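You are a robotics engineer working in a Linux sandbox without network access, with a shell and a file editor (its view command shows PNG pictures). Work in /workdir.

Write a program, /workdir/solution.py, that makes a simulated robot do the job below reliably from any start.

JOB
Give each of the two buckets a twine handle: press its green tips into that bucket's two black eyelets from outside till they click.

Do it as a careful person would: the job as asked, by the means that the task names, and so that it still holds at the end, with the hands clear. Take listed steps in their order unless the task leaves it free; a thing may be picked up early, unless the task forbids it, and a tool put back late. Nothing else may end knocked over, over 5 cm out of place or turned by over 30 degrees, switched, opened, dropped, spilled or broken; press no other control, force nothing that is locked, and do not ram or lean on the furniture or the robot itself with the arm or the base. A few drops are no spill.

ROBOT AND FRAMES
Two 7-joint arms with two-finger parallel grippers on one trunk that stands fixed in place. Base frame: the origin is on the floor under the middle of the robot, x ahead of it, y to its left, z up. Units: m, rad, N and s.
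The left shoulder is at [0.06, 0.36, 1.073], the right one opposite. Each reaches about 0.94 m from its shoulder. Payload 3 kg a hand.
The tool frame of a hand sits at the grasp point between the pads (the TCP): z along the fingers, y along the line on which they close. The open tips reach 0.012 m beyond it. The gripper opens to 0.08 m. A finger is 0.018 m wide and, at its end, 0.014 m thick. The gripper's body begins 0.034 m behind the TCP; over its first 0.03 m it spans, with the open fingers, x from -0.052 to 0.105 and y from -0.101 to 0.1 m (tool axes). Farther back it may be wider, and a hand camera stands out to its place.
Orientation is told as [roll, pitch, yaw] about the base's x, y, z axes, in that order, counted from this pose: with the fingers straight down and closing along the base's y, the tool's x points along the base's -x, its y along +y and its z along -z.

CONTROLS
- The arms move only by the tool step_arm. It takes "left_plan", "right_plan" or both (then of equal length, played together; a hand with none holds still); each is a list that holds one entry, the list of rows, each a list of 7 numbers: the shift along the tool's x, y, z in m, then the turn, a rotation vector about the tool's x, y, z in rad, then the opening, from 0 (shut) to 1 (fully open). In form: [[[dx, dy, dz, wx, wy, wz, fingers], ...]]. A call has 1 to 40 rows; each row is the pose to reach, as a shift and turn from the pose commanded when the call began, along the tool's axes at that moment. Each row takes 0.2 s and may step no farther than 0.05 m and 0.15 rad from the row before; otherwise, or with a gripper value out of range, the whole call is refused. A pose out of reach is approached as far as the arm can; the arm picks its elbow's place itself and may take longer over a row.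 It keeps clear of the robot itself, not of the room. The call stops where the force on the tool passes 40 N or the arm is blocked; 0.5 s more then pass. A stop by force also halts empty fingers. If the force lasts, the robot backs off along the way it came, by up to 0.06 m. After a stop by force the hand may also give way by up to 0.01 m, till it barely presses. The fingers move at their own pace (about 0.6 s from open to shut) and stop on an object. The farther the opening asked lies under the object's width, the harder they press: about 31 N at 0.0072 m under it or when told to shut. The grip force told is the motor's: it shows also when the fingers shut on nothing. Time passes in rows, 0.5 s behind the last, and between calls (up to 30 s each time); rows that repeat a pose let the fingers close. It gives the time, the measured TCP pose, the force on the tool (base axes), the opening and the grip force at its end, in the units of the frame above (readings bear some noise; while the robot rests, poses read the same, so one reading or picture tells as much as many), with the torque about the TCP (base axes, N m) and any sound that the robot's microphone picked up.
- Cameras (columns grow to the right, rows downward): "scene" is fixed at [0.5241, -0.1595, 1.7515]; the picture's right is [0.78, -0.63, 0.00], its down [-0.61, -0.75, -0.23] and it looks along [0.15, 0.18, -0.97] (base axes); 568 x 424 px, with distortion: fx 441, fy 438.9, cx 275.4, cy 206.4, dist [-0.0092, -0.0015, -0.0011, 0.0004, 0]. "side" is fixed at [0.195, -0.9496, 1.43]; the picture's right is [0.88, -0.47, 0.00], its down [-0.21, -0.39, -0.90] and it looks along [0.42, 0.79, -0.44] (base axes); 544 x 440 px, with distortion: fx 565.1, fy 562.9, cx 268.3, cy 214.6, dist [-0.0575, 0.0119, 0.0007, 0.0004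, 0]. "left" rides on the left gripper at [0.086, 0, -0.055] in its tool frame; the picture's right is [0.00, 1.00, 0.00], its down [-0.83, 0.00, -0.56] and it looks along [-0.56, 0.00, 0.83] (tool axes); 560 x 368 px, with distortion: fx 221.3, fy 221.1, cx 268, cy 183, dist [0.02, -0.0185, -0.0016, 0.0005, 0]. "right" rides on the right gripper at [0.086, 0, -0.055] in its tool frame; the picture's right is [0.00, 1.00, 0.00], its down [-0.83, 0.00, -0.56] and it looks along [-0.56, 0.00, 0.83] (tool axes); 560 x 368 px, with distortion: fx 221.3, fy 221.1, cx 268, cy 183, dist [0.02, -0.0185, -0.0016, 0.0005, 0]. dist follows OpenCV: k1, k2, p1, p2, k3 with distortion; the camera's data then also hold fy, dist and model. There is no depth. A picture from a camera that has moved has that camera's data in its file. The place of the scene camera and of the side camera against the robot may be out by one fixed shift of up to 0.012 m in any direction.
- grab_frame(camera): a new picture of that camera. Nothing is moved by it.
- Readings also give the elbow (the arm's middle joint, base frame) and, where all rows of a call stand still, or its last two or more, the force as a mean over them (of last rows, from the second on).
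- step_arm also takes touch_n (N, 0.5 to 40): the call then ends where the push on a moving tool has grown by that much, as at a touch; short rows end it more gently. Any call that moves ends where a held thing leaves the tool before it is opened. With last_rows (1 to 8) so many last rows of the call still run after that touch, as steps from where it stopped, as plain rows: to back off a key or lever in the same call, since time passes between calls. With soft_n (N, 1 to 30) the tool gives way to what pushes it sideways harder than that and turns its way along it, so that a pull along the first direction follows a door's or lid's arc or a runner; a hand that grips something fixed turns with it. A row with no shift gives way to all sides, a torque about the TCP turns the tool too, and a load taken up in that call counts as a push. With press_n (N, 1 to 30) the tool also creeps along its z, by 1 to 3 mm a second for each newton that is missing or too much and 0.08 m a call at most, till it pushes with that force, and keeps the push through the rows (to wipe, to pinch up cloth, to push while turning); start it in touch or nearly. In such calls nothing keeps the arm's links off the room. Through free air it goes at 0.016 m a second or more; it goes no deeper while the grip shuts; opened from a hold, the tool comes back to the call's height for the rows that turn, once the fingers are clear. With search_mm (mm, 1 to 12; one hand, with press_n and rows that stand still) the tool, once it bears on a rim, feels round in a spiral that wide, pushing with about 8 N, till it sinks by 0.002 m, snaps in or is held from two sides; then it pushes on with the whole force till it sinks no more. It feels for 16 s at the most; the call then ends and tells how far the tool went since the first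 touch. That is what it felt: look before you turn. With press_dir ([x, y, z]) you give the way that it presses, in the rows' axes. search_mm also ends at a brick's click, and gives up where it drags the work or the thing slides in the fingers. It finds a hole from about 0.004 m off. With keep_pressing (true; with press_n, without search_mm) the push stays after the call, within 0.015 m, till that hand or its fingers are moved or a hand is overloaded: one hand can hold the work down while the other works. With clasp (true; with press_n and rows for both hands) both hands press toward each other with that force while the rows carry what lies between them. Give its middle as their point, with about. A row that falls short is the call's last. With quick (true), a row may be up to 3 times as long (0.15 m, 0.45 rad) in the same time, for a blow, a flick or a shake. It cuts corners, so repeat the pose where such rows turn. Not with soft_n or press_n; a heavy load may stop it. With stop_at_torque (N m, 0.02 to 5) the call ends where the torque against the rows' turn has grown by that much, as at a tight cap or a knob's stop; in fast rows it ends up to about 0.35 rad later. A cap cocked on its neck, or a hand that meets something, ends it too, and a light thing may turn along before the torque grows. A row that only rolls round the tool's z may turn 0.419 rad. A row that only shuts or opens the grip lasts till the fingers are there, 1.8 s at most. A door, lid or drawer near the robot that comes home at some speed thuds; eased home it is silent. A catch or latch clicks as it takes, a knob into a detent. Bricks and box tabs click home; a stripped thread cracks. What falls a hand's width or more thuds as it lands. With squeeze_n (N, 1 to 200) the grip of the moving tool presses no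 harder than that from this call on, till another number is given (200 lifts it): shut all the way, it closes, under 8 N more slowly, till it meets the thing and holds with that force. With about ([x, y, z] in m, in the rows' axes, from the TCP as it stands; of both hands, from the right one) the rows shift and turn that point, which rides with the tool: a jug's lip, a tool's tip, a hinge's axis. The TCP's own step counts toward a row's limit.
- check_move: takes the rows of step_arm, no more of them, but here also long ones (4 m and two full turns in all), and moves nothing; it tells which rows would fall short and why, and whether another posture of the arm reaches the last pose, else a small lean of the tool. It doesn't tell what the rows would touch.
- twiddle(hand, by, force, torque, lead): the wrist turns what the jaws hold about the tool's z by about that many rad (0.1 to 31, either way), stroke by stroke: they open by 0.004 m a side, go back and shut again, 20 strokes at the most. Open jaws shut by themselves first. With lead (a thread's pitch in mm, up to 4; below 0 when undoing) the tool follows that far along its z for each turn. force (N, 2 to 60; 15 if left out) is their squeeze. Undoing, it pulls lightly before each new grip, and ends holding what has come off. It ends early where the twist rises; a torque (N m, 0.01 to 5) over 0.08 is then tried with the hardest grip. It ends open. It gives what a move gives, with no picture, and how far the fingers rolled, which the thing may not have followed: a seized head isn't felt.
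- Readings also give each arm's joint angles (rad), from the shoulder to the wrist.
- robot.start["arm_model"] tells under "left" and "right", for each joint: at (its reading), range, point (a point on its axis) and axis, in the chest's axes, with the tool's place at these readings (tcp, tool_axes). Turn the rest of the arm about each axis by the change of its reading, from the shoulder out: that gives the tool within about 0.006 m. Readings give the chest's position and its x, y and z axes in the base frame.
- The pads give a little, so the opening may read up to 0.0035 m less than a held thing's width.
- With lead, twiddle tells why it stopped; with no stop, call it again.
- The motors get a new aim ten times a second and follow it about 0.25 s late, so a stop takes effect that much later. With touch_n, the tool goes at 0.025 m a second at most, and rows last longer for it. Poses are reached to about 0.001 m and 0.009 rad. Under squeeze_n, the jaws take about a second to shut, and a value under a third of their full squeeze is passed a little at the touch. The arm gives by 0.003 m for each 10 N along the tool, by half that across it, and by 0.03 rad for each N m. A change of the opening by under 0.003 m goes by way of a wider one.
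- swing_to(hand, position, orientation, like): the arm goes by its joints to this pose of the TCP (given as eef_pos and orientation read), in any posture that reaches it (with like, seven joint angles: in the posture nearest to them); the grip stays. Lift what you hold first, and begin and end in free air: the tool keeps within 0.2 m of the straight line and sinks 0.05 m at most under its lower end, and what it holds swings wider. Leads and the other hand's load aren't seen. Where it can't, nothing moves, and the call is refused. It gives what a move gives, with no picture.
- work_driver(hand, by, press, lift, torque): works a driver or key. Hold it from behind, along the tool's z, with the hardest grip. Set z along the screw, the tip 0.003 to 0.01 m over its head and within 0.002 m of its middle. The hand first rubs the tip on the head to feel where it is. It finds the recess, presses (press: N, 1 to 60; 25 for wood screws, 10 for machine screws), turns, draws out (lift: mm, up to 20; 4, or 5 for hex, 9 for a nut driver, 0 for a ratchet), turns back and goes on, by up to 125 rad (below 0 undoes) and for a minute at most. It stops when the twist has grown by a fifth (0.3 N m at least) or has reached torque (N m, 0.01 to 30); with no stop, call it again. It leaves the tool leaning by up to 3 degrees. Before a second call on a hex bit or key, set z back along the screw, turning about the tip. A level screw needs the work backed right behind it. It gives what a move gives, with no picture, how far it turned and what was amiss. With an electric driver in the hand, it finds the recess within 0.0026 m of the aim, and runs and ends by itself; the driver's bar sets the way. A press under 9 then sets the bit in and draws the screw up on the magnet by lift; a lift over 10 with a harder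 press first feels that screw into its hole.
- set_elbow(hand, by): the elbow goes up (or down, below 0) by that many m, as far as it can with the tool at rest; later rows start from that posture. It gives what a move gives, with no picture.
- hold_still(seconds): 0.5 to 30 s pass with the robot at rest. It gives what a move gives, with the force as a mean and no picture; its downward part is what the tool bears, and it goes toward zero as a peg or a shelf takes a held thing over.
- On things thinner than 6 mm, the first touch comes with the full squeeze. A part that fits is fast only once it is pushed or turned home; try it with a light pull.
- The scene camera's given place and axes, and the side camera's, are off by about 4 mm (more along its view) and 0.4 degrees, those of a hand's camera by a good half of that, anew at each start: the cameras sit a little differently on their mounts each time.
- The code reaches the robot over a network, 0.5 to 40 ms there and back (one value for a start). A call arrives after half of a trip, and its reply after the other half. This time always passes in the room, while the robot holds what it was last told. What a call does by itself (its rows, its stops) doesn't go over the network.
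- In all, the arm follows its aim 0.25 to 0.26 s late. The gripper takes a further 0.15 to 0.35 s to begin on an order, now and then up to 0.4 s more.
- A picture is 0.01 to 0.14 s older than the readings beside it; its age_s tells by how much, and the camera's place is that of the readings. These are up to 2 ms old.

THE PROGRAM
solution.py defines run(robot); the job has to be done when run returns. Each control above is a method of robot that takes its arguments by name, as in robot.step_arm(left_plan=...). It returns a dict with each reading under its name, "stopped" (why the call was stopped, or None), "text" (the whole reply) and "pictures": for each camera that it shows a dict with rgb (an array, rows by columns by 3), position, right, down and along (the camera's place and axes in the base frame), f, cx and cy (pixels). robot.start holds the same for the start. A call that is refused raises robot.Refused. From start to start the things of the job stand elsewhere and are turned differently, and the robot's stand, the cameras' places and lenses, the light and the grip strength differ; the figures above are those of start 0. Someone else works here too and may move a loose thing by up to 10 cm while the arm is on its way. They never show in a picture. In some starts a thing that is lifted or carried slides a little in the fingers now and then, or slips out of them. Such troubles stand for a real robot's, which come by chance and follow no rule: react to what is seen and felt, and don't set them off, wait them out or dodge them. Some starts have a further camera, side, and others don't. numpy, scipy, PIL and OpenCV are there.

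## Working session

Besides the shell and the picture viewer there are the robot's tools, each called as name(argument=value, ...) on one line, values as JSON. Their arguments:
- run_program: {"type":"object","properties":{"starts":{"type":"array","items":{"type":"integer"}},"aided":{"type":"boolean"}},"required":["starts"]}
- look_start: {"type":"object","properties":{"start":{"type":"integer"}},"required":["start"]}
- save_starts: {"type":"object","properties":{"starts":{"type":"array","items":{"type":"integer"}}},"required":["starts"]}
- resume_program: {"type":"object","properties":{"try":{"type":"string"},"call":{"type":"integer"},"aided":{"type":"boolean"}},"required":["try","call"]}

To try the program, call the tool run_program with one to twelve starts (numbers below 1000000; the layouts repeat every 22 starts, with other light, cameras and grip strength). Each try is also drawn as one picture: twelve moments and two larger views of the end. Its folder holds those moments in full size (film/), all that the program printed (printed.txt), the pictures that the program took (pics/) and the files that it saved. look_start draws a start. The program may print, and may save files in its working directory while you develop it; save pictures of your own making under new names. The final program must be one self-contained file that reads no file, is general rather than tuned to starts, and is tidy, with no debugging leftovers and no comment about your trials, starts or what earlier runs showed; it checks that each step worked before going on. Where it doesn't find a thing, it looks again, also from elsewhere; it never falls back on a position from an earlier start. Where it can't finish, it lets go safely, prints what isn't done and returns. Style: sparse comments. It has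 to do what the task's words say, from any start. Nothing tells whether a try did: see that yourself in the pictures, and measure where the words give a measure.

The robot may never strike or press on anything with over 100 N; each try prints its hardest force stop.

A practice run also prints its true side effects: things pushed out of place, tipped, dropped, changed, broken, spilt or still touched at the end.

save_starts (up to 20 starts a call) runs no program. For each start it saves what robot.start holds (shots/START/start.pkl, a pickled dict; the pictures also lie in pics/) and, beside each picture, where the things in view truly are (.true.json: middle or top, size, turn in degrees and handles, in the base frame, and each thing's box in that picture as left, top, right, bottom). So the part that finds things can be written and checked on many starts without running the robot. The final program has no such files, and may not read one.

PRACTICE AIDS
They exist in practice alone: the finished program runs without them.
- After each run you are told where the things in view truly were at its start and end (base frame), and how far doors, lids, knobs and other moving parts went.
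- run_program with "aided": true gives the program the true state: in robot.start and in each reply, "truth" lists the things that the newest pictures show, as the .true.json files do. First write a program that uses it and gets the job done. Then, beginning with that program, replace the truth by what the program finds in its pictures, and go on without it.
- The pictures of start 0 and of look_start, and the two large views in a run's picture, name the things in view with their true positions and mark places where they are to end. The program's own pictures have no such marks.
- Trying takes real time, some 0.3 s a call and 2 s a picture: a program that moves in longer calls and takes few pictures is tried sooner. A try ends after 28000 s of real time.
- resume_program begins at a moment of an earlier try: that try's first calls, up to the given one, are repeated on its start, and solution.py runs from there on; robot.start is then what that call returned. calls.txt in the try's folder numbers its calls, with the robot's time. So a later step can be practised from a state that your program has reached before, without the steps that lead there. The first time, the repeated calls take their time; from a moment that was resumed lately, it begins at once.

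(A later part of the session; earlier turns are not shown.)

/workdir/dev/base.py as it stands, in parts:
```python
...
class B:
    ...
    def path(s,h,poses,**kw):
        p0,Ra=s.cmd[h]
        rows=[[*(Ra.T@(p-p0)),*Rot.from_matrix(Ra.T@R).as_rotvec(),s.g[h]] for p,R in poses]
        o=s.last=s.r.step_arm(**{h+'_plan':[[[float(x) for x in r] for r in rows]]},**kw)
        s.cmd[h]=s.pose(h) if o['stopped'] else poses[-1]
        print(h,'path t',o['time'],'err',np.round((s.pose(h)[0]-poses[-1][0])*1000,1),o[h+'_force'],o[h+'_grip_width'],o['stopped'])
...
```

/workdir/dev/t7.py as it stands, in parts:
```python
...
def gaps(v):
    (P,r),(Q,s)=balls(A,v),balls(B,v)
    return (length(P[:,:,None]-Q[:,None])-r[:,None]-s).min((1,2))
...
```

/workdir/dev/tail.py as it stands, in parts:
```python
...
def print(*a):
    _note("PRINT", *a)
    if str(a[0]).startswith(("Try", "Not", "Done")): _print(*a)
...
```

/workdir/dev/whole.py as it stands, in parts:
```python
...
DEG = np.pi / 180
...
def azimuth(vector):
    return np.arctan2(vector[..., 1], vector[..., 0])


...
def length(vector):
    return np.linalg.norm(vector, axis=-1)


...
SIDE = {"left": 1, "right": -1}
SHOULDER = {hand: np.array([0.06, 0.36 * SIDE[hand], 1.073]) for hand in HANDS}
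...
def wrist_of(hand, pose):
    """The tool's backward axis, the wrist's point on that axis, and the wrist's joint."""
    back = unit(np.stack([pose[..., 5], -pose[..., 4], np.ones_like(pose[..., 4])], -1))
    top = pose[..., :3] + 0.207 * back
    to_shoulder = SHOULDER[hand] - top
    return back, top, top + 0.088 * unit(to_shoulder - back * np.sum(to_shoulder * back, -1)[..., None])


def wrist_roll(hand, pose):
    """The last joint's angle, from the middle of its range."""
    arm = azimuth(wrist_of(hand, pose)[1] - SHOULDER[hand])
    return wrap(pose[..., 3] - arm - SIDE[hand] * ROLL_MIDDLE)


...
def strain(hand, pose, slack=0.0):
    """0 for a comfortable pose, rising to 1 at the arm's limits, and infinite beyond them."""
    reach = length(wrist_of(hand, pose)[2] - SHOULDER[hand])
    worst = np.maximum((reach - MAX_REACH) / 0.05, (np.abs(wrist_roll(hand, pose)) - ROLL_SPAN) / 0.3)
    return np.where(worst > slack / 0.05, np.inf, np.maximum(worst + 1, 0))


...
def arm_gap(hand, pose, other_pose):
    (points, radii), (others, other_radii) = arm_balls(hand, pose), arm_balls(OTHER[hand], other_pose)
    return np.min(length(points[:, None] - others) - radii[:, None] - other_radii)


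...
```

```bash
cd /workdir && cat dev/p4_job.py; cat dev/tail.py
```

```text
# ---------------------------------------------------------------- the job

PRESS_LIMIT = 10
NUDGES = [(0, 0), (0, 0), (0, 0.0018), (0, -0.0018)]


def pair_up(known, centres, limit):
    """Pairs of a known thing and the index of the sighting that belongs to it."""
    if not known or not centres:
        return []
    distances = length(np.array([thing.centre for thing in known])[:, None] - np.array(centres))
    pairs = zip(*linear_sum_assignment(np.sqrt(np.minimum(distances, limit))))
    return [(known[row], column) for row, column in pairs if distances[row, column] < limit]


def survey_pose(x, y, yaw=0.0):
    return make_pose([x, y, 1.02], yaw, yaw, 15 * DEG)


class Job:
    """Each bucket and each twine is named after the hand on whose side it stands."""

    def __init__(self, robot):
        self.arms = Arms(robot)
        self.table = None
        self.buckets = {}
        self.tips = {hand: [] for hand in HANDS}
        self.held = {hand: None for hand in HANDS}

    def loose_tips(self):
        return [tip for hand in HANDS for tip in self.tips[hand] if tip not in self.held.values()]

    def planner(self, side):
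        return Planner(self.table, self.buckets[side], self.buckets[OTHER[side]], self.loose_tips())

    # Looking

    def first_look(self):
        arms, pictures = self.arms, self.arms.robot.start["pictures"]
        first = {hand: View(pictures[hand], arms.width(hand)) for hand in HANDS}
        rims = find_rims(list(first.values()))[:2] or find_rims([View(pictures["scene"])])[:2]
        middle = np.mean(rims, 0)[1] if rims else 0.0
        self.go_surveying(middle)
        for hand in HANDS:
            shift, quality = camera_shift([first[hand], arms.look(hand)])
            if quality > 0.55:
                arms.shift[hand] = shift
        views = []
        for more in self.viewpoints(middle):
            views += more
            rims = sorted(find_rims(views)[:2], key=lambda centre: -centre[1])
            angles = [eyelet_angle(views, centre) for centre in rims]
            if len(rims) < 2 or None in angles:
                continue
            self.buckets = {hand: Bucket(*found) for hand, found in zip(HANDS, zip(rims, angles))}
            self.table = Table(views, list(self.buckets.values()))
            tips = self.sight_tips(views)
            if len(tips) >= 4:
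                return self.share_out(tips)
        raise Trouble("the two buckets and four tips were not all found")

    def go_surveying(self, middle):
        for hand in sorted(HANDS, key=lambda hand: SIDE[hand] * (self.arms.pose(hand)[1] - middle)):
            self.arms.travel(hand, survey_pose(0.63, middle + 0.22 * SIDE[hand]), FULL_OPENING)

    def viewpoints(self, middle):
        """Yields pictures of the table, from a new place each time."""
        arms = self.arms
        self.go_surveying(middle)
        yield [arms.look(hand) for hand in HANDS]
        for (x, aside, yaw), hand in itertools.product([(0.7, 0.3, -1.5), (0.55, 0.08, 0), (0.74, 0.12, -2.8)], HANDS):
            arms.park(OTHER[hand])
            arms.travel(hand, survey_pose(x, middle + aside * SIDE[hand], yaw * SIDE[hand]), FULL_OPENING)
            yield [arms.look(hand)]

    def share_out(self, tips):
        """The two tips of one twine lie side by side."""
        pairs = sorted(itertools.combinations(tips, 2), key=lambda pair: length(pair[0].centre - pair[1].centre))
        twines = [pairs[0], next(pair for pair in pairs if not set(pair) & set(pairs[0]))]
        twines.sort(key=lambda pair: -pair[0].centre[1] - pair[1].centre[1])
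        self.tips = {hand: list(pair) for hand, pair in zip(HANDS, twines)}

    def sight_tips(self, views):
        spots = [(view, spot) for view in views for spot in green_spots(view, self.buckets.values(), self.table)]
        tips = []
        for view, spot in sorted(spots, key=lambda found: length(found[0].origin - found[1])):
            if all(length(spot - tip.centre) > 0.012 for tip in tips) and (tip := fit_tip(view, spot)):
                tips.append(tip)
        return tips

    def observe(self, views, limit=0.13):
        """Updates the buckets and loose tips that the views show, and returns them."""
        rims = find_rims(views)
        buckets = pair_up(list(self.buckets.values()), rims, limit)
        for bucket, index in buckets:
            from_above = any(unit(view.origin - at_height(rims[index], RIM_Z))[2] > 0.58 for view in views)
            if not from_above and length(rims[index] - bucket.centre) < 0.015:
                continue
            bucket.centre, angle = rims[index], eyelet_angle(views, rims[index])
            if angle is not None:
                bucket.angle += wrap(angle - bucket.angle, np.pi)
        sighted = self.sight_tips(views)
        tips = pair_up(self.loose_tips(), [tip.centre for tip in sighted], limit)
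        for tip, index in tips:
            tip.update(sighted[index])
        return [thing for thing, _ in buckets + tips]

    def survey(self, side):
        bucket = self.buckets[side]
        middle = np.mean([each.centre[1] for each in self.buckets.values()])
        views = []
        for more in self.viewpoints(middle):
            views += more
            found = self.observe(views, 0.5)
            if bucket in found and all(tip in found and tip.sure for tip in self.tips[side]):
                return
        if bucket not in found:
            raise Trouble(f"the {side} bucket was not found")

    # Handling a bucket

    def grip_bucket(self, side, stroke):
        arms, bucket, hand = self.arms, self.buckets[side], stroke.grip.hand
        for _ in range(3):
            arms.travel(hand, raised(rim_pose(bucket.place, stroke.grip), HOVER_Z), RIM_OPENING)
            if bucket not in self.observe([arms.look(hand)]):
                raise Trouble(f"the {side} bucket is not where it was")
            if not self.planner(side).can_make(stroke, bucket.place, 0.006):
                raise Trouble(f"the way of the {side} bucket is no longer free")
            pose = rim_pose(bucket.place, stroke.grip)
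            if length((pose - arms.pose(hand))[:2]) < 0.015:
                break
        else:
            raise Trouble(f"the {side} bucket keeps moving")
        arms.go(hand, moved(pose, 0.035 * -rotation_of(pose)[:, 2]))
        arms.go(hand, pose, touch_n=4)
        arms.settle(hand, pose)
        self.held[hand], bucket.handled_from = bucket, bucket.home
        arms.set_opening(hand, 0)
        if arms.width(hand) > 0.004:
            raise Trouble(f"the {hand} hand has caught more than the bucket's wall")

    def feel_bucket(self, bucket, grip):
        """Updates a held bucket's place from the hand that holds it."""
        pose = self.arms.pose(grip.hand)
        outward = pose[3] - grip.side * np.pi / 2
        bucket.centre = at_height(pose, TABLE_Z) - RIM_GRIP_R * heading(outward)
        bucket.angle += wrap(outward - grip.bearing - bucket.angle)

    def make_stroke(self, side, stroke):
        """Takes the bucket by the rim and brings it to the stroke's end; the hand keeps its hold."""
        arms, bucket, hand = self.arms, self.buckets[side], stroke.grip.hand
        self.grip_bucket(side, stroke)
        change, path = stroke.end - bucket.place, rim_pose(places_between(bucket.place, stroke.end), stroke.grip)
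        try:
            if length(change[:2]) > 0.004 or abs(change[2]) > 5 * DEG:
                bucket.angle += change[2] / 2
                arms.go(hand, *(moved(pose, 0.0015 * UP) for pose in path), path[-1])
        finally:
            self.feel_bucket(bucket, stroke.grip)

    def let_go(self, hand):
        arms = self.arms
        arms.set_opening(hand, RIM_OPENING)
        self.held[hand] = None
        pose = arms.pose(hand)
        arms.go(hand, moved(pose, 0.03 * -rotation_of(pose)[:, 2]), raised(pose, max(HOVER_Z, pose[2] + 0.05)))

    def move_bucket(self, side, strokes):
        for stroke in strokes:
            self.arms.park(OTHER[stroke.grip.hand])
            self.make_stroke(side, stroke)
            self.let_go(stroke.grip.hand)

    def put_back(self, side, spare):
        bucket = self.buckets[side]
        strokes = self.planner(side).route_home(spare)
        if strokes is None:
            raise Trouble(f"there is no way to put the {side} bucket back")
        self.move_bucket(side, strokes)

    # Handling a tip

    def grasp_pose(self, hand, tip):
        slant = self.planner(hand).slant_now(hand, tip)
        if slant is None:
            raise Trouble("the tip can't be taken as it lies now")
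        return tip_pose(tip, slant), tip_opening(slant)

    def take_tip(self, hand, tip):
        arms = self.arms
        arms.park(OTHER[hand])
        pose, opening = tip_pose(tip, 0), tip_opening(0)
        for _ in range(4):
            pose, opening = self.grasp_pose(hand, tip)
            arms.travel(hand, raised(pose, HOVER_Z), opening)
            if tip not in self.observe([arms.look(hand)]) or not tip.sure:
                raise Trouble("the tip is not where it was")
            pose, opening = self.grasp_pose(hand, tip)
            if length((pose - arms.pose(hand))[:2]) < 0.015:
                break
        else:
            raise Trouble("the tip keeps moving")
        arms.travel(hand, raised(pose, HOVER_Z), opening)
        arms.settle(hand, raised(pose, HOVER_Z), 0.002)
        arms.go(hand, moved(pose, 0.03 * UP), touch_n=5)
        close = fit_tip(arms.look(hand), tip.centre)
        if close is None or length(close.centre - tip.centre) > 0.008:
            raise Trouble("the tip is not under the hand")
        slant = wrap(pose[3] - tip.angle)
        tip.update(close)
        pose = tip_pose(tip, slant)
        arms.settle(hand, moved(pose, 0.012 * UP))
        arms.follow(hand, [pose], touch_n=3)
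        arms.settle(hand, pose)
        self.held[hand] = tip
        arms.set_opening(hand, 0)
        if not 0.009 < arms.width(hand) < 0.0135:
            raise Trouble("the fingers missed the tip")

    def carry_tip(self, hand, goal):
        """Lifts the tip and takes it the short way round its bucket."""
        arms, centre = self.arms, self.buckets[hand].centre
        start, goal = arms.pose(hand), unwound(hand, goal)
        offsets = np.array([start[:3], goal[:3]]) - centre
        first, last = azimuth(offsets)
        path = np.linspace(start, goal, 12)
        radii = np.maximum(np.linspace(*length(offsets[:, :2]), 12), STANDOFF_R)
        path[:, :3] = centre + radii[:, None] * heading(np.linspace(first, first + wrap(last - first), 12))
        path[:, 2] = EYELET_Z + TIP_AXIS_BELOW if self.planner(hand).neighbour_gap(path[:, :3]).min() > 0.03 else HOVER_Z
        arms.go(hand, raised(start, max(start[2], TIP_GRIP_Z + 0.02)), raised(start, path[0, 2]), *path, step=0.02)

    def put_down(self, hand):
        """Lays the held tip on the nearest free spot, where it can be taken again."""
        arms, tip, bucket, planner = self.arms, self.held[hand], self.buckets[hand], self.planner(hand)
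        here = arms.pose(hand)
        spots = [Tip(at_height(spot, TIP_Z), angle) for spot in spots_round(bucket.centre, 0.19, 0.02)
                 for angle in np.arange(0, 360, 30) * DEG if self.table.inside(spot) > 0.045]
        poses = [unwound(hand, tip_pose(spot, 0)) for spot in spots]
        for index in np.argsort([length((pose - here)[:2]) + 0.04 * abs(pose[3] - here[3]) for pose in poses]):
            pose = poses[index]
            if clear_of(pose, bucket, bucket.place, 0.015) and planner.hand_fits(hand, pose, 0.05) and strain(hand, pose) < 0.6:
                self.carry_tip(hand, pose)
                arms.go(hand, moved(pose, 0.02 * UP), touch_n=5)
                arms.follow(hand, [pose], touch_n=2)
                tip.centre, tip.angle = spots[index].centre, spots[index].angle
                return

    def aim(self, hand, plan, nudge):
        """The pose at which the held tip's pin touches the eyelet's hole, and the way into it."""
        arms, bucket = self.arms, self.buckets[hand]
        self.feel_bucket(bucket, plan.holding.grip)
        arms.go(hand, moved(eyelet_pose(bucket.place, plan.eyelet, STANDOFF_R), -0.001 * UP), step=0.01)
        view = arms.look(hand)
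        held, hole = held_tip(view), find_hole(view, bucket.centre, bucket.angle + plan.eyelet * np.pi)
        if held is None or hole is None:
            raise Trouble("the held tip or the eyelet is not where it should be")
        (nose, lean), outward = held, azimuth(hole - bucket.centre)
        print("hole", round((hole[2] - EYELET_Z) * 1000, 1), round(wrap(outward - bucket.angle, np.pi) * 84.5, 1))
        pose = make_pose(hole + nudge[0] * heading(outward + np.pi / 2) + nudge[1] * UP, outward + np.pi, outward, lean)
        return moved(pose, -rotation_of(pose) @ nose), -heading(outward)

    def press_in(self, hand, touching, inward):
        """Presses the held tip in, step by step; returns whether it has clicked home."""
        arms = self.arms
        arms.go(hand, moved(touching, -0.004 * inward), step=0.005)
        arms.settle(hand, moved(touching, -0.004 * inward), 0.0006)
        clicks, rest = arms.clicks, arms.force(hand)
        arms.go(hand, moved(touching, 0.003 * inward), step=0.002)
        for _ in range(9):
            push = (rest - arms.force(hand)) @ inward
            print(f"depth {(arms.pose(hand) - touching)[:3] @ inward*1000:.1f} push {push:.1f} clicks {arms.clicks - clicks}")
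            if arms.clicks > clicks or push > PRESS_LIMIT:
                break
            arms.go(hand, moved(arms.pose(hand), 0.002 * inward), step=0.001)
        if arms.clicks > clicks:
            arms.go(hand, moved(arms.pose(hand), -0.003 * inward), step=0.001)
            return True
        # A tip that withstands a pull has clicked unheard.
        stopped = arms.follow(hand, [moved(touching, -0.012 * inward)], step=0.002, touch_n=PRESS_LIMIT + 8)
        return bool(stopped) and arms.width(hand) > 0.009 and (arms.pose(hand) - touching)[:3] @ inward > 0.003

    def fit_tip(self, hand):
        arms, bucket = self.arms, self.buckets[hand]
        plan = self.planner(hand).best_plan(hand, [tip for tip in self.tips[hand] if tip.sure])
        if plan is None:
            raise Trouble(f"no tip of the {hand} twine can be reached")
        self.move_bucket(hand, plan.turning)
        self.take_tip(hand, plan.tip)
        end = plan.holding.end
        beyond = max((bucket.centre - at_height(end, TABLE_Z)) @ heading(end[2] + plan.eyelet * np.pi), 0)
        self.carry_tip(hand, eyelet_pose(end, plan.eyelet, STANDOFF_R + beyond))
        self.make_stroke(hand, plan.holding)
        if not any(self.press_in(hand, *self.aim(hand, plan, nudge)) for nudge in NUDGES):
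            raise Trouble("the tip didn't click")
        self.feel_bucket(bucket, plan.holding.grip)
        self.let_go(hand)
        if not shows_tip(arms.look(hand), eyelet_point(bucket.place, plan.eyelet, EYELET_R + BLOCK_LENGTH / 2)):
            raise Trouble("the tip didn't stay in the eyelet")
        bucket.filled.append(plan.eyelet)
        self.tips[hand].remove(plan.tip)
        self.let_go(OTHER[hand])

    def recover(self):
        """Lets go of the bucket, and lays down a tip that is still held."""
        for hand in sorted(HANDS, key=lambda hand: isinstance(self.held[hand], Tip)):
            held = self.held[hand]
            if isinstance(held, Tip):
                held.centre, held.evidence = at_height(self.arms.pose(hand), TIP_Z), 0.0
                if self.arms.width(hand) > 0.009 and self.arms.pose(hand)[2] > TIP_GRIP_Z + 0.01:
                    self.arms.park(OTHER[hand])
                    self.put_down(hand)
            if held is not None:
                self.let_go(hand)

    def work(self):
        self.first_look()
        for side in HANDS:
            for _ in range(6):
                try:
                    if not self.tips[side]:
                        self.put_back(side, 0.025 if self.tips[OTHER[side]] else 0)
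                        break
                    self.survey(side)
                    self.fit_tip(side)
                except Trouble as trouble:
                    print(f"Trying again: {trouble}")
                    self.recover()
        for hand in HANDS:
            self.arms.park(hand)


def run(robot):
    Job(robot).work()


# ---- dev logging
import pickle, sys, time, traceback
LOG = []; CTX = []; TRACE = []
def _note(*a):
    TRACE.append(" ".join(str(x) for x in a))
_print = print
def print(*a):
    _note("PRINT", *a)
    if str(a[0]).startswith(("Try", "Not", "Done")): _print(*a)
def _wrap(cls, name):
    f = getattr(cls, name)
    def g(self, *a, **k):
        CTX.append(name); _note(">" * len(CTX), name, *[x for x in a if isinstance(x, (str, int))])
        try: return f(self, *a, **k)
        finally: CTX.pop()
    setattr(cls, name, g)
for n, f in list(vars(Job).items()):
    if callable(f) and not n.startswith("__") and n not in ("loose_tips", "planner", "viewpoints", "sight_tips", "observe", "grasp_pose", "work", "feel_bucket", "go_surveying"): _wrap(Job, n)
class _Proxy:
    def __init__(s, r): s.r = r; s.start = r.start; s.Refused = r.Refused; s.n = 0; s.last = r.start
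    def __getattr__(s, name):
        f = getattr(s.r, name)
        def g(**k):
            o = f(**k); s.n += 1
            if name == "grab_frame":
                c = k["camera"]
                LOG.append(dict(name=f"{s.n} " + "/".join(CTX[-2:]), cam=c, pic=o["pictures"][c], truth=o.get("truth"), call=s.n, shift=JOB[0].arms.shift.get(c),
                    buckets={h: (b.place, list(b.filled)) for h, b in JOB[0].buckets.items()}, tips={h: [(t.centre, t.angle, t.evidence) for t in T] for h, T in JOB[0].tips.items()},
                    read={a: b for a, b in s.last.items() if a not in ("pictures", "text", "truth")}))
                _note(f"  [{s.n}] pic", len(LOG) - 1, c)
            elif "time" in o:
                s.last = o
                extra = [l for l in o["text"].split("\n") if l and not l.startswith(("left", "right", "chest", "time"))]
                for h in HANDS:
                    if h + "_plan" in k:
                        _note(f"  [{s.n}] t{o['time']}", h, len(k[h + "_plan"][0]), "rows", o[h + "_eef_pos"], np.round(np.array(o[h + "_orientation"]) / DEG).astype(int), "F", o[h + "_force"], "w", o[h + "_grip_width"], {a: b for a, b in k.items() if "plan" not in a} or "", o["stopped"] or "", extra or "")
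            return o
        return g
JOB = []
_init = Job.__init__
def _i(self, robot): JOB.append(self); _init(self, robot)
Job.__init__ = _i
_bp = Planner.best_plan
def _b(self, hand, tips):
    p = _bp(self, hand, tips); f = lambda s: f"{s.grip.hand}@{s.grip.bearing/DEG:.0f}/{s.grip.side}->({s.end[0]:.3f},{s.end[1]:.3f},{s.end[2]/DEG:.0f})"
    _note("PLAN from", np.round(self.bucket.place * [1, 1, 1 / DEG], 3), p and (round(p.cost, 1), np.round(p.tip.centre, 3), p.eyelet, [f(s) for s in p.turning], f(p.holding)))
    return p
Planner.best_plan = _b
_ob = Job.observe
def _o(self, *a, **k):
    r = _ob(self, *a, **k)
    _note("    obs", *[("B" + str(np.round(t.place * [1, 1, 1 / DEG], 4)) if isinstance(t, Bucket) else f"T({t.centre[0]:.4f},{t.centre[1]:.4f},{t.angle/DEG:.0f},e{t.evidence:.2f})") for t in r])
    return r
Job.observe = _o
_run = run
def run(robot):
    np.set_printoptions(suppress=True)
    try: _run(_Proxy(robot))
    except Exception:
        _note(traceback.format_exc()); _print(traceback.format_exc()[-600:])
    finally:
        pickle.dump(LOG, open("log.pkl", "wb")); open("trace.txt", "w").write("\n".join(TRACE))
```

```bash
cd /workdir && cat solution.py | tail -60; cat dev/t5.py dev/t1.py; python3 - <<'E'
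import pickle,sys
sys.path.insert(0,'dev')
from whole import *
single,two=pickle.load(open('runs/011_start4/gaps.pkl','rb'))
print(len(single),len(two))
import collections,re
for h,p,t in single:
    s=strain(h,p); ok='every row' in t
    reach=length(wrist_of(h,p)[2]-SHOULDER[h])
    if ok!=bool(np.isfinite(s)): print(h,np.round(p,2),s,round(float(reach),3),round(float(wrist_roll(h,p)),2),t[:150].replace('\n',' | '))
E
```

```text
            raise Trouble("the tip didn't stay in the eyelet")
        bucket.filled.append(plan.eyelet)
        self.tips[hand].remove(plan.tip)
        self.let_go(OTHER[hand])

    def recover(self):
        """Lets go of the bucket, and lays down a tip that is still held."""
        for hand in sorted(HANDS, key=lambda hand: isinstance(self.held[hand], Tip)):
            held = self.held[hand]
            if isinstance(held, Tip):
                held.centre, held.evidence = at_height(self.arms.pose(hand), TIP_Z), 0.0
                if self.arms.width(hand) > 0.009 and self.arms.pose(hand)[2] > TIP_GRIP_Z + 0.01:
                    self.arms.park(OTHER[hand])
                    self.put_down(hand)
            if held is not None:
                self.let_go(hand)

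    def work(self):
        self.first_look()
        for side in HANDS:
            for _ in range(6):
                try:
                    if not self.tips[side]:
                        self.put_back(side, 0.025 if self.tips[OTHER[side]] else 0)
                        break
                    self.survey(side)
                    self.fit_tip(side)
                except Trouble as trouble:
                    print(f"Trying again: {trouble}")
                    self.recover()
        for hand in HANDS:
            self.arms.park(hand)


def run(robot):
    Job(robot).work()

def run(robot):
    import pickle
    a=Arms(robot); rng=np.random.default_rng(0); out=[]; two=[]
    a.park('left'); a.park('right')
    def rows(hand,poses):
        here=a.pose(hand);frame=rotation_of(here)
        return [np.round([[*(p-here)[:3]@frame,*Rotation.from_matrix(frame.T@rotation_of(p)).as_rotvec(),0.3] for p in poses],6).tolist()]
    def way(hand,pose):
        return list(np.linspace(a.pose(hand),raised(pose,max(HOVER_Z,pose[2])),5)[1:])+[pose]
    while len(out)<450:
        hand=HANDS[len(out)%2]
        p=unwound(hand,make_pose([rng.uniform(.52,.88),rng.uniform(-.28,.42)*SIDE[hand],rng.choice([.755,.871,.942])],rng.uniform(-np.pi,np.pi),rng.uniform(-np.pi,np.pi),7.5*DEG))
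        if not np.isfinite(strain(hand,p,0.02)) or (strain(hand,p)==0 and rng.random()<0.5): continue
        out.append((hand,p,robot.check_move(**{hand+'_plan':rows(hand,way(hand,p))})['text']))
    while len(two)<200:
        hand=HANDS[len(two)%2]; facing=rng.choice([20,30,40,50,60,90,120,140,160,180])*DEG*SIDE[hand]
        place=np.array([rng.uniform(.61,.76),rng.uniform(-.05,.18)*SIDE[hand],facing])
        g=Grip(OTHER[hand],np.pi+rng.choice([-30,-18,18,30])*DEG,rng.choice([-1,1]))
        h=unwound(g.hand,rim_pose(place,g)); s=[unwound(hand,eyelet_pose(place,0,r)) for r in (0.2,0.14,0.12,SEATED_R,0.09,0.08)]
        if not(np.isfinite(strain(g.hand,h)) and np.isfinite(strain(hand,s[1])) and np.isfinite(strain(hand,s[0]))): continue
        A=way(hand,s[0])+s[1:]; B=way(g.hand,h)+[h]*5
        two.append((hand,place,g,h,s,robot.check_move(**{hand+'_plan':rows(hand,A),g.hand+'_plan':rows(g.hand,B)})['text']))
    pickle.dump((out,[(a_,b,tuple(c),d,e,f) for a_,b,c,d,e,f in two]),open('gaps.pkl','wb'))
import sys,pickle,time;sys.path.insert(0,'dev')
exec(open('dev/p1_vision.py').read()+open('dev/p2_plan.py').read())
from t1 import truth
def st(ss,b):
    f=lambda pl:f"({(pl[0]-b.home[0])*1000:.0f},{(pl[1]-b.home[1])*1000:.0f},{(pl[2]-b.home[2])/DEG:.0f})"
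    return 'None' if ss is None else ''.join(s.grip.hand[0]+f(s.end) for s in ss)
def show(p,b):
    if p is None: return 'NONE'
    return f"c{p.cost:.1f} psi{wrap(p.holding.end[2]+p.eyelet*np.pi)/DEG:.0f} off{wrap(p.holding.grip.bearing,np.pi)/DEG:.0f} "+st(p.turning,b)+'|'+st([p.holding],b)
for s in range(22):
    d=pickle.load(open(f'shots/{s}/start.pkl','rb'))
    vs=[View(d['pictures'][h],d[h+'_grip_width']) for h in HANDS]
    bs=sorted([Bucket(c,eyelet_angle(vs,c) or 0) for c in find_rims(vs)[:2]],key=lambda b:-b.centre[1]);tb=Table(vs,bs)
    T=sorted([t for t in truth(s) if t['name']=='handle tip'],key=lambda t:-t['centre'][1])
    tips=[Tip(np.array(t['centre']),(t['yaw']+180)*DEG) for t in T]
    if s in(1,2,3,8,16,17): tips[0].angle=-150*DEG;tips[1].angle=-150*DEG
    for h,b,o,mine in(('left',bs[0],bs[1],tips[:2]),('right',bs[1],bs[0],tips[2:])):
        b.handled_from=b.place;out=[];t0=time.time()
        for k in range(2):
            p=Planner(tb,b,o,tips).best_plan(h,mine);out.append(show(p,b))
            if p is None: break
            mine.remove(p.tip);tips=[t for t in tips if t is not p.tip];b.filled.append(p.eyelet);b.centre=at_height(p.holding.end,TABLE_Z);b.angle=p.holding.end[2]
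        r=Planner(tb,b,o,tips).route_home(0.025 if h=='left' else 0)
        print(s,h[0],' ; '.join(out),'home',st(r,b),f'{time.time()-t0:.1f}s')
        if r: b.centre=at_height(r[-1].end,TABLE_Z);b.angle=r[-1].end[2]
import sys,pickle,json,time;sys.path.insert(0,'dev')
from p1_vision import *
def truth(s):
    t={}
    for c in('scene','side','left','right'):
        try:
            for th in json.load(open(f'shots/{s}/pics/000_{c}.true.json'))['things']: t[(th['name'],tuple(th['centre']))]=th
        except FileNotFoundError: pass
    return list(t.values())
if __name__=='__main__':
  SH=[]
  for s in range(22):
    d=pickle.load(open(f'shots/{s}/start.pkl','rb'));t0=time.time()
    vs=[];out=[]
    for h in HANDS:
        sh,q=camera_shift([View(d['pictures'][h],d[h+'_grip_width'])]);SH.append(sh)
        out.append(f"{np.round(sh*1000,1)} {q:.2f}")
        vs.append(View(d['pictures'][h],d[h+'_grip_width'],sh))
    t1=time.time()
    B=[t for t in truth(s) if 'bucket' in t['name']]
    for c in find_rims(vs):
        b=min(B,key=lambda b:length(b['centre'][:2]-c[:2]));a=eyelet_angle(vs,c)
        out.append(f"{np.round((c[:2]-b['centre'][:2])*1000,1)} {None if a is None else round(wrap(a/DEG-b['yaw']+135,180),1)}")
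    print(s,' | '.join(out),round(t1-t0,2),round(time.time()-t1,2))
  print(np.mean(SH,0),np.std(SH,0))
450 200
left [ 0.8   0.06  0.76 -3.91  0.07 -0.11] inf 0.706 -2.71 every row is in reach
left [ 0.8   0.12  0.94 -2.55  0.08  0.1 ] inf 0.717 -1.44 every row is in reach
right [ 0.86 -0.2   0.87  2.03 -0.08 -0.1 ] inf 0.707 1.02 every row is in reach
left [ 0.76 -0.03  0.76 -1.07 -0.05 -0.12] inf 0.699 0.22 every row is in reach
right [ 0.74 -0.01  0.87  0.72 -0.12  0.05] inf 0.702 -0.56 every row is in reach
left [ 0.69 -0.15  0.94 -3.78 -0.03 -0.13] inf 0.706 -2.31 every row is in reach
right [ 0.6   0.03  0.87 -1.37 -0.06 -0.12] inf 0.565 -2.82 every row is in reach
right [ 0.76 -0.2   0.76  3.87 -0.11  0.06] inf 0.653 2.83 every row is in reach
right [ 0.78 -0.05  0.87  3.69 -0.13  0.01] inf 0.709 2.47 every row is in reach
left [ 0.78 -0.    0.76 -1.89 -0.06 -0.12] inf 0.701 -0.64 every row is in reach
right [ 0.82 -0.09  0.76  1.36 -0.07 -0.11] inf 0.712 0.2 every row is in reach
left [ 0.86  0.28  0.94 -2.37  0.09 -0.09] inf 0.702 -1.46 every row is in reach
right [ 0.8  -0.05  0.94  0.42 -0.02 -0.13] inf 0.701 -0.79 every row is in reach
right [ 0.62 -0.29  0.76  3.71 -0.07 -0.11] inf 0.476 2.77 every row is in reach
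right [ 0.72  0.07  0.87  3.43 -0.12 -0.05] inf 0.706 2.03 every row is in reach
right [0.75 0.07 0.94 0.81 0.13 0.  ] inf 0.712 -0.51 every row is in reach
right [ 0.72  0.03  0.87 -0.27 -0.08  0.11] inf 0.711 -1.59 every row is in reach
left [ 0.86  0.2   0.87 -3.7  -0.12 -0.06] inf 0.708 -2.74 every row is in reach
right [ 0.57  0.21  0.87  1.05 -0.13  0.02] inf 0.705 -0.6 every row is in reach
left [ 0.71  0.15  0.76 -3.91 -0.    0.13] inf 0.627 -2.82 every row is in reach
left [ 0.53 -0.11  0.76 -3.95  0.11  0.08] 0.0 0.614 -2.37 left hand would fall short: row 4, 5 (row 4: joint 2, 7 at its end (1 is at the shoulder); short by 0.011 m and 0.401 rad; another posture of the arm 
right [ 0.83 -0.24  0.76 -1.88  0.07 -0.11] inf 0.68 -2.8 every row is in reach
left [ 0.77  0.03  0.87 -1.11 -0.09  0.09] inf 0.706 0.08 every row is in reach
left [ 0.65 -0.15  0.94  1.24  0.   -0.13] inf 0.674 2.76 every row is in reach
right [ 0.83 -0.32  0.76  1.64  0.11  0.08] inf 0.703 0.83 every row is in reach
right [ 0.86 -0.17  0.87  0.55  0.11 -0.07] inf 0.715 -0.44 every row is in reach
left [ 0.88  0.23  0.87 -1.01 -0.06 -0.11] inf 0.717 -0.07 every row is in reach
right [ 0.53 -0.21  0.94  3.82  0.04 -0.12] inf 0.385 2.73 every row is in reach
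right [ 0.81 -0.17  0.76 -0.85  0.06  0.12] inf 0.714 -1.87 every row is in reach
right [ 0.85 -0.29  0.87  2.29 -0.13 -0.03] inf 0.7 1.38 every row is in reach
left [ 0.75  0.    0.76 -3.63 -0.12  0.05] inf 0.699 -2.41 every row is in reach
left [ 0.57 -0.12  0.87 -4.02 -0.13 -0.01] 0.3112274471749663 0.592 -2.51 left hand would fall short: row 4, 5 (row 4: joint 7 at its end (1 is at the shoulder); short by 0.006 m and 0.262 rad; another posture of the arm rea
left [ 0.82  0.05  0.87 -2.44  0.03 -0.13] inf 0.713 -1.25 every row is in reach
left [ 0.78 -0.02  0.76 -1.49 -0.04 -0.12] inf 0.715 -0.21 every row is in reach
left [ 0.63 -0.15  0.94 -0.76  0.11  0.07] inf 0.705 0.77 every row is in reach
left [ 0.68 -0.12  0.76  1.32 -0.11 -0.08] inf 0.68 2.76 every row is in reach
right [ 0.68 -0.37  0.76  3.62 -0.05 -0.12] inf 0.526 2.84 every row is in reach
left [ 0.59 -0.07  0.94 -4.02 -0.    0.13] 0.49887800576633645 0.62 -2.57 left hand would fall short: row 4, 5 (row 4: joint 7 at its end (1 is at the shoulder); short by 0.006 m and 0.262 rad; another posture of the arm rea
right [ 0.53  0.25  0.87  3.   -0.04  0.13] inf 0.707 1.31 every row is in reach
left [ 0.8   0.18  0.87 -2.05  0.05  0.12] inf 0.701 -1.02 every row is in reach
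left [ 0.63 -0.14  0.76 -0.49  0.1   0.08] inf 0.707 1.02 every row is in reach
left [ 0.82  0.24  0.87 -2.37 -0.    0.13] inf 0.711 -1.43 every row is in reach
right [ 0.57 -0.31  0.94 -1.94 -0.01 -0.13] inf 0.404 -2.82 every row is in reach
right [ 0.53  0.25  0.87 -0.95 -0.13  0.03] inf 0.707 -2.66 every row is in reach
left [ 0.87  0.3   0.76  0.15  0.06 -0.12] inf 0.713 1.02 every row is in reach
left [ 0.76 -0.02  0.87 -1.04 -0.1   0.08] inf 0.714 0.22 every row is in reach
left [ 0.63 -0.21  0.87 -3.9   0.02 -0.13] inf 0.703 -2.29 every row is in reach
left [ 0.53 -0.18  0.76 -4.29  0.05 -0.12] 0.616090586687176 0.63 -2.6 left hand would fall short: row 4, 5 (row 4: joint 7 at its end (1 is at the shoulder); short by 0.006 m and 0.209 rad; another posture of the arm rea
right [0.75 0.02 0.94 3.75 0.12 0.05] inf 0.701 2.49 every row is in reach
right [ 0.69  0.08  0.94  1.39 -0.11  0.06] inf 0.712 -0.02 every row is in reach
right [0.64 0.18 0.76 2.47 0.13 0.01] inf 0.698 0.97 every row is in reach
right [ 0.75 -0.02  0.94  0.25 -0.09  0.1 ] inf 0.711 -1.0 every row is in reach
left [ 0.63 -0.19  0.94 -3.5   0.12 -0.04] inf 0.716 -1.92 every row is in reach
left [ 0.77  0.03  0.87 -0.42  0.12 -0.05] inf 0.701 0.83 every row is in reach
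left [ 0.78  0.05  0.76 -1.58  0.12 -0.05] inf 0.702 -0.35 every row is in reach
right [ 0.75  0.01  0.94  0.22 -0.13 -0.  ] inf 0.718 -1.09 every row is in reach
left [ 0.74 -0.01  0.87 -2.19  0.08  0.11] inf 0.714 -0.9 every row is in reach
right [ 0.59  0.07  0.76  4.17 -0.13 -0.04] 0.8576312165277905 0.618 2.68 right hand would fall short: row 4, 5 (row 4: joint 7 at its end (1 is at the shoulder); short by 0.003 m and 0.14 rad; another posture of the arm rea
left [ 0.64 -0.13  0.87  1.25  0.01 -0.13] inf 0.649 2.76 every row is in reach
left [ 0.86  0.28  0.76 -0.73 -0.13 -0.03] inf 0.713 0.12 every row is in reach
right [ 0.72 -0.01  0.87  3.98 -0.02 -0.13] 0.8681732907113313 0.637 2.68 right hand would fall short: row 4, 5 (row 4: joint 7 at its end (1 is at the shoulder); short by 0.004 m and 0.209 rad; another posture of the arm re
right [ 0.61 -0.17  0.87  3.9  -0.05 -0.12] inf 0.472 2.75 every row is in reach
left [ 0.62  0.13  0.87 -4.02  0.09 -0.09] inf 0.509 -2.82 every row is in reach
right [ 0.81 -0.17  0.94 -0.23 -0.01  0.13] inf 0.716 -1.25 every row is in reach
left [ 0.77  0.03  0.87 -2.16 -0.02  0.13] inf 0.716 -0.95 every row is in reach
right [ 0.79 -0.21  0.94  3.7   0.13  0.03] inf 0.668 2.74 every row is in reach
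right [ 0.55 -0.1   0.87  4.08 -0.13  0.03] inf 0.487 2.78 every row is in reach
right [ 0.55  0.02  0.87  4.19 -0.13  0.04] inf 0.553 2.72 every row is in reach
left [ 0.87  0.33  0.76 -3.22  0.05 -0.12] inf 0.714 -2.38 every row is in reach
right [ 0.77 -0.01  0.87 -0.6  -0.13 -0.02] inf 0.715 -1.88 every row is in reach
left [ 0.62 -0.16  0.94 -2.5   0.01  0.13] inf 0.702 -0.98 every row is in reach
right [ 0.84 -0.41  0.76 -0.65 -0.11  0.07] inf 0.712 -1.4 every row is in reach
left [ 0.75  0.33  0.76 -3.6  -0.03  0.13] inf 0.638 -2.78 every row is in reach
right [0.58 0.11 0.94 4.11 0.11 0.06] 0.70807018472303 0.611 2.63 right hand would fall short: row 4, 5 (row 4: joint 7 at its end (1 is at the shoulder); short by 0.005 m and 0.209 rad; another posture of the arm re
right [ 0.72  0.07  0.94 -0.62  0.1   0.08] inf 0.708 -1.95 every row is in reach
right [ 0.64 -0.11  0.87  4.   -0.11 -0.06] inf 0.547 2.77 every row is in reach
right [ 0.82 -0.39  0.76  3.46  0.12 -0.05] inf 0.67 2.75 every row is in reach
right [0.68 0.13 0.87 3.33 0.11 0.08] inf 0.702 1.92 every row is in reach
right [ 0.78  0.03  0.94  0.47  0.13 -0.02] inf 0.715 -0.79 every row is in reach
left [0.82 0.3  0.76 0.37 0.05 0.12] inf 0.711 1.24 every row is in reach
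left [ 0.71 -0.05  0.94  0.09  0.03  0.13] inf 0.71 1.42 every row is in reach
left [ 0.62 -0.2   0.76 -3.48 -0.12  0.04] inf 0.699 -1.94 every row is in reach
right [ 0.8  -0.33  0.76 -1.97 -0.13  0.03] inf 0.668 -2.83 every row is in reach
left [ 0.83  0.25  0.87 -3.07  0.08  0.11] inf 0.715 -2.13 every row is in reach
right [ 0.81 -0.39  0.76  2.84  0.03  0.13] inf 0.702 2.1 every row is in reach
left [ 0.87  0.28  0.76  1.88  0.05 -0.12] inf 0.715 2.78 every row is in reach
right [ 0.87 -0.32  0.76  0.28 -0.04 -0.13] inf 0.708 -0.57 every row is in reach
right [ 0.82 -0.21  0.94  1.4  -0.12  0.04] inf 0.705 0.39 every row is in reach
left [ 0.55  0.25  0.87 -3.79  0.12  0.06] inf 0.431 -2.74 every row is in reach
left [ 0.67  0.15  0.76  1.7  -0.13 -0.04] inf 0.556 2.78 every row is in reach
right [ 0.72  0.13  0.87  0.89  0.09 -0.1 ] inf 0.708 -0.54 every row is in reach
right [ 0.63  0.22  0.87  0.57  0.06 -0.12] inf 0.702 -1.02 every row is in reach
left [ 0.53  0.09  0.87 -4.13  0.12  0.04] inf 0.481 -2.79 every row is in reach
left [ 0.72  0.35  0.76  2.04 -0.11 -0.07] inf 0.566 2.8 every row is in reach
left [ 0.8   0.01  0.94 -2.01 -0.13 -0.02] inf 0.717 -0.8 every row is in reach
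left [ 0.67  0.25  0.76  1.88 -0.06  0.11] inf 0.562 2.81 every row is in reach
right [0.54 0.27 0.87 0.02 0.07 0.11] inf 0.703 -1.65 every row is in reach
left [ 0.84  0.38  0.76 -0.81  0.13  0.01] inf 0.702 -0.02 every row is in reach
right [ 0.86 -0.33  0.76 -1.76 -0.06 -0.11] inf 0.702 -2.6 every row is in reach
left [ 0.69  0.3   0.76 -3.63 -0.02 -0.13] inf 0.529 -2.75 every row is in reach
right [ 0.76 -0.04  0.76  0.05 -0.09  0.09] inf 0.714 -1.18 every row is in reach
left [ 0.75 -0.04  0.87 -0.77 -0.12  0.06] inf 0.71 0.5 every row is in reach
left [ 0.71 -0.05  0.87 -2.66  0.12  0.05] inf 0.698 -1.29 every row is in reach
right [ 0.82 -0.12  0.87  3.61  0.12  0.06] inf 0.709 2.54 every row is in reach
left [ 0.57 -0.01  0.94 -3.96  0.06  0.12] 0.4533533832782979 0.579 -2.56 left hand would fall short: row 4, 5 (row 4: joint 7 at its end (1 is at the shoulder); short by 0.004 m and 0.192 rad; another posture of the arm rea
```

```bash
cd /workdir && python3 - <<'E'
import pickle,sys,re
sys.path.insert(0,'dev')
from whole import *
np.set_printoptions(suppress=True,linewidth=200)
single,two=pickle.load(open('runs/011_start4/gaps.pkl','rb'))
R=[]
for h,p,t in single:
    ok='every row' in t
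    r=float(wrist_roll(h,p))*SIDE[h]; arm=float(azimuth(wrist_of(h,p)[1]-SHOULDER[h]))*SIDE[h]
    if r<-2.15 and arm<-0.45 or not ok:
        m=re.search(r'and ([\d.]+) rad',t)
        R.append((round(arm,2),round(r,2),round(float(length(wrist_of(h,p)[2]-SHOULDER[h])),2),round(p[2],2),'ok' if ok else re.search(r'\(row \d+: ([^(;]*)',t).group(1)+(m.group(1) if m else '')))
for x in sorted(R): print(*x)
print()
import collections
C=collections.Counter()
for h,place,g,hp,s,t in two:
    gap=arm_gap(h,s[3],hp)
    if 'every row' in t: C[(round(gap*50)/50,'ok')]+=1
    else:
        m=re.findall(r'(left|right) hand would fall short: row (\d+)[^(]*\(row \d+: ([^(;]*)',t)
        print(h,np.round(place*[1,1,1/DEG],2),round(g[1]/DEG-180),g[2],round(gap,3),m)
print(sorted(C.items()))
E
```

```text
-0.9 -2.6 0.63 0.76 joint 7 at its end 0.209
-0.86 -2.75 0.66 0.87 joint 7 at its end 0.175
-0.86 -2.6 0.7 0.87 joint 7 at its end 0.419
-0.84 -2.68 0.7 0.94 joint 7 at its end 0.314
-0.83 -2.82 0.69 0.76 joint 7 at its end 0.157
-0.82 -2.29 0.7 0.87 ok
-0.8 -2.37 0.61 0.76 joint 2, 7 at its end 0.401
-0.75 -2.35 0.59 0.87 ok
-0.72 -2.51 0.59 0.87 joint 7 at its end 0.262
-0.71 -2.68 0.62 0.76 joint 7 at its end 0.14
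-0.7 -2.8 0.66 0.76 joint 7 at its end 0.105
-0.69 -2.63 0.61 0.94 joint 7 at its end 0.209
-0.69 -2.31 0.71 0.94 ok
-0.68 -2.72 0.55 0.87 ok
-0.66 -2.57 0.62 0.94 joint 7 at its end 0.262
-0.62 -2.56 0.58 0.94 joint 7 at its end 0.192
-0.6 -2.45 0.61 0.87 ok
-0.56 -2.79 0.48 0.87 ok
-0.56 -2.17 0.61 0.94 ok
-0.53 -2.52 0.66 0.94 ok
-0.53 -2.29 0.47 0.87 ok
-0.52 -2.78 0.49 0.87 ok
-0.52 -2.68 0.64 0.87 joint 7 at its end 0.209
-0.52 -2.63 0.57 0.76 ok
-0.47 -2.49 0.7 0.94 ok
-0.45 -2.77 0.55 0.87 ok
-0.37 -2.81 0.63 0.94 joint 7 at its end 0.07

left [  0.62   0.06 180.  ] -30 1 0.04 [('left', '9', 'the arm would meet the other arm')]
left [  0.61  -0.02 160.  ] 30 1 0.019 [('left', '8', 'the arm would meet the other arm')]
left [  0.62   0.05 160.  ] 18 1 0.043 [('left', '10', 'the arm would meet the other arm')]
right [   0.61   -0.03 -180.  ] -30 1 -0.031 [('right', '6', 'the arm would meet the other arm')]
left [  0.64   0.12 120.  ] 18 -1 0.043 [('right', '4', 'joint 7 at its end ')]
right [   0.64    0.04 -160.  ] 30 -1 0.042 [('right', '10', 'the arm would meet the other arm')]
right [   0.65    0.03 -180.  ] -18 1 -0.032 [('right', '6', 'the arm would meet the other arm')]
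right [   0.63   -0.12 -120.  ] -18 1 0.043 [('left', '4', 'joint 7 at its end ')]
right [   0.62    0.03 -180.  ] -18 1 -0.023 [('right', '6', 'the arm would meet the other arm')]
right [   0.63   -0.01 -180.  ] -30 -1 -0.038 [('right', '6', 'the arm would meet the other arm')]
left [  0.64  -0.03 180.  ] -18 1 0.012 [('left', '7', 'the arm would meet the other arm')]
left [  0.65  -0.01 180.  ] -18 1 0.013 [('left', '7', 'the arm would meet the other arm')]
right [   0.61   -0.06 -120.  ] -18 1 0.043 [('left', '4', 'joint 7 at its end ')]
[((0.02, 'ok'), 4), ((0.04, 'ok'), 183)]
```

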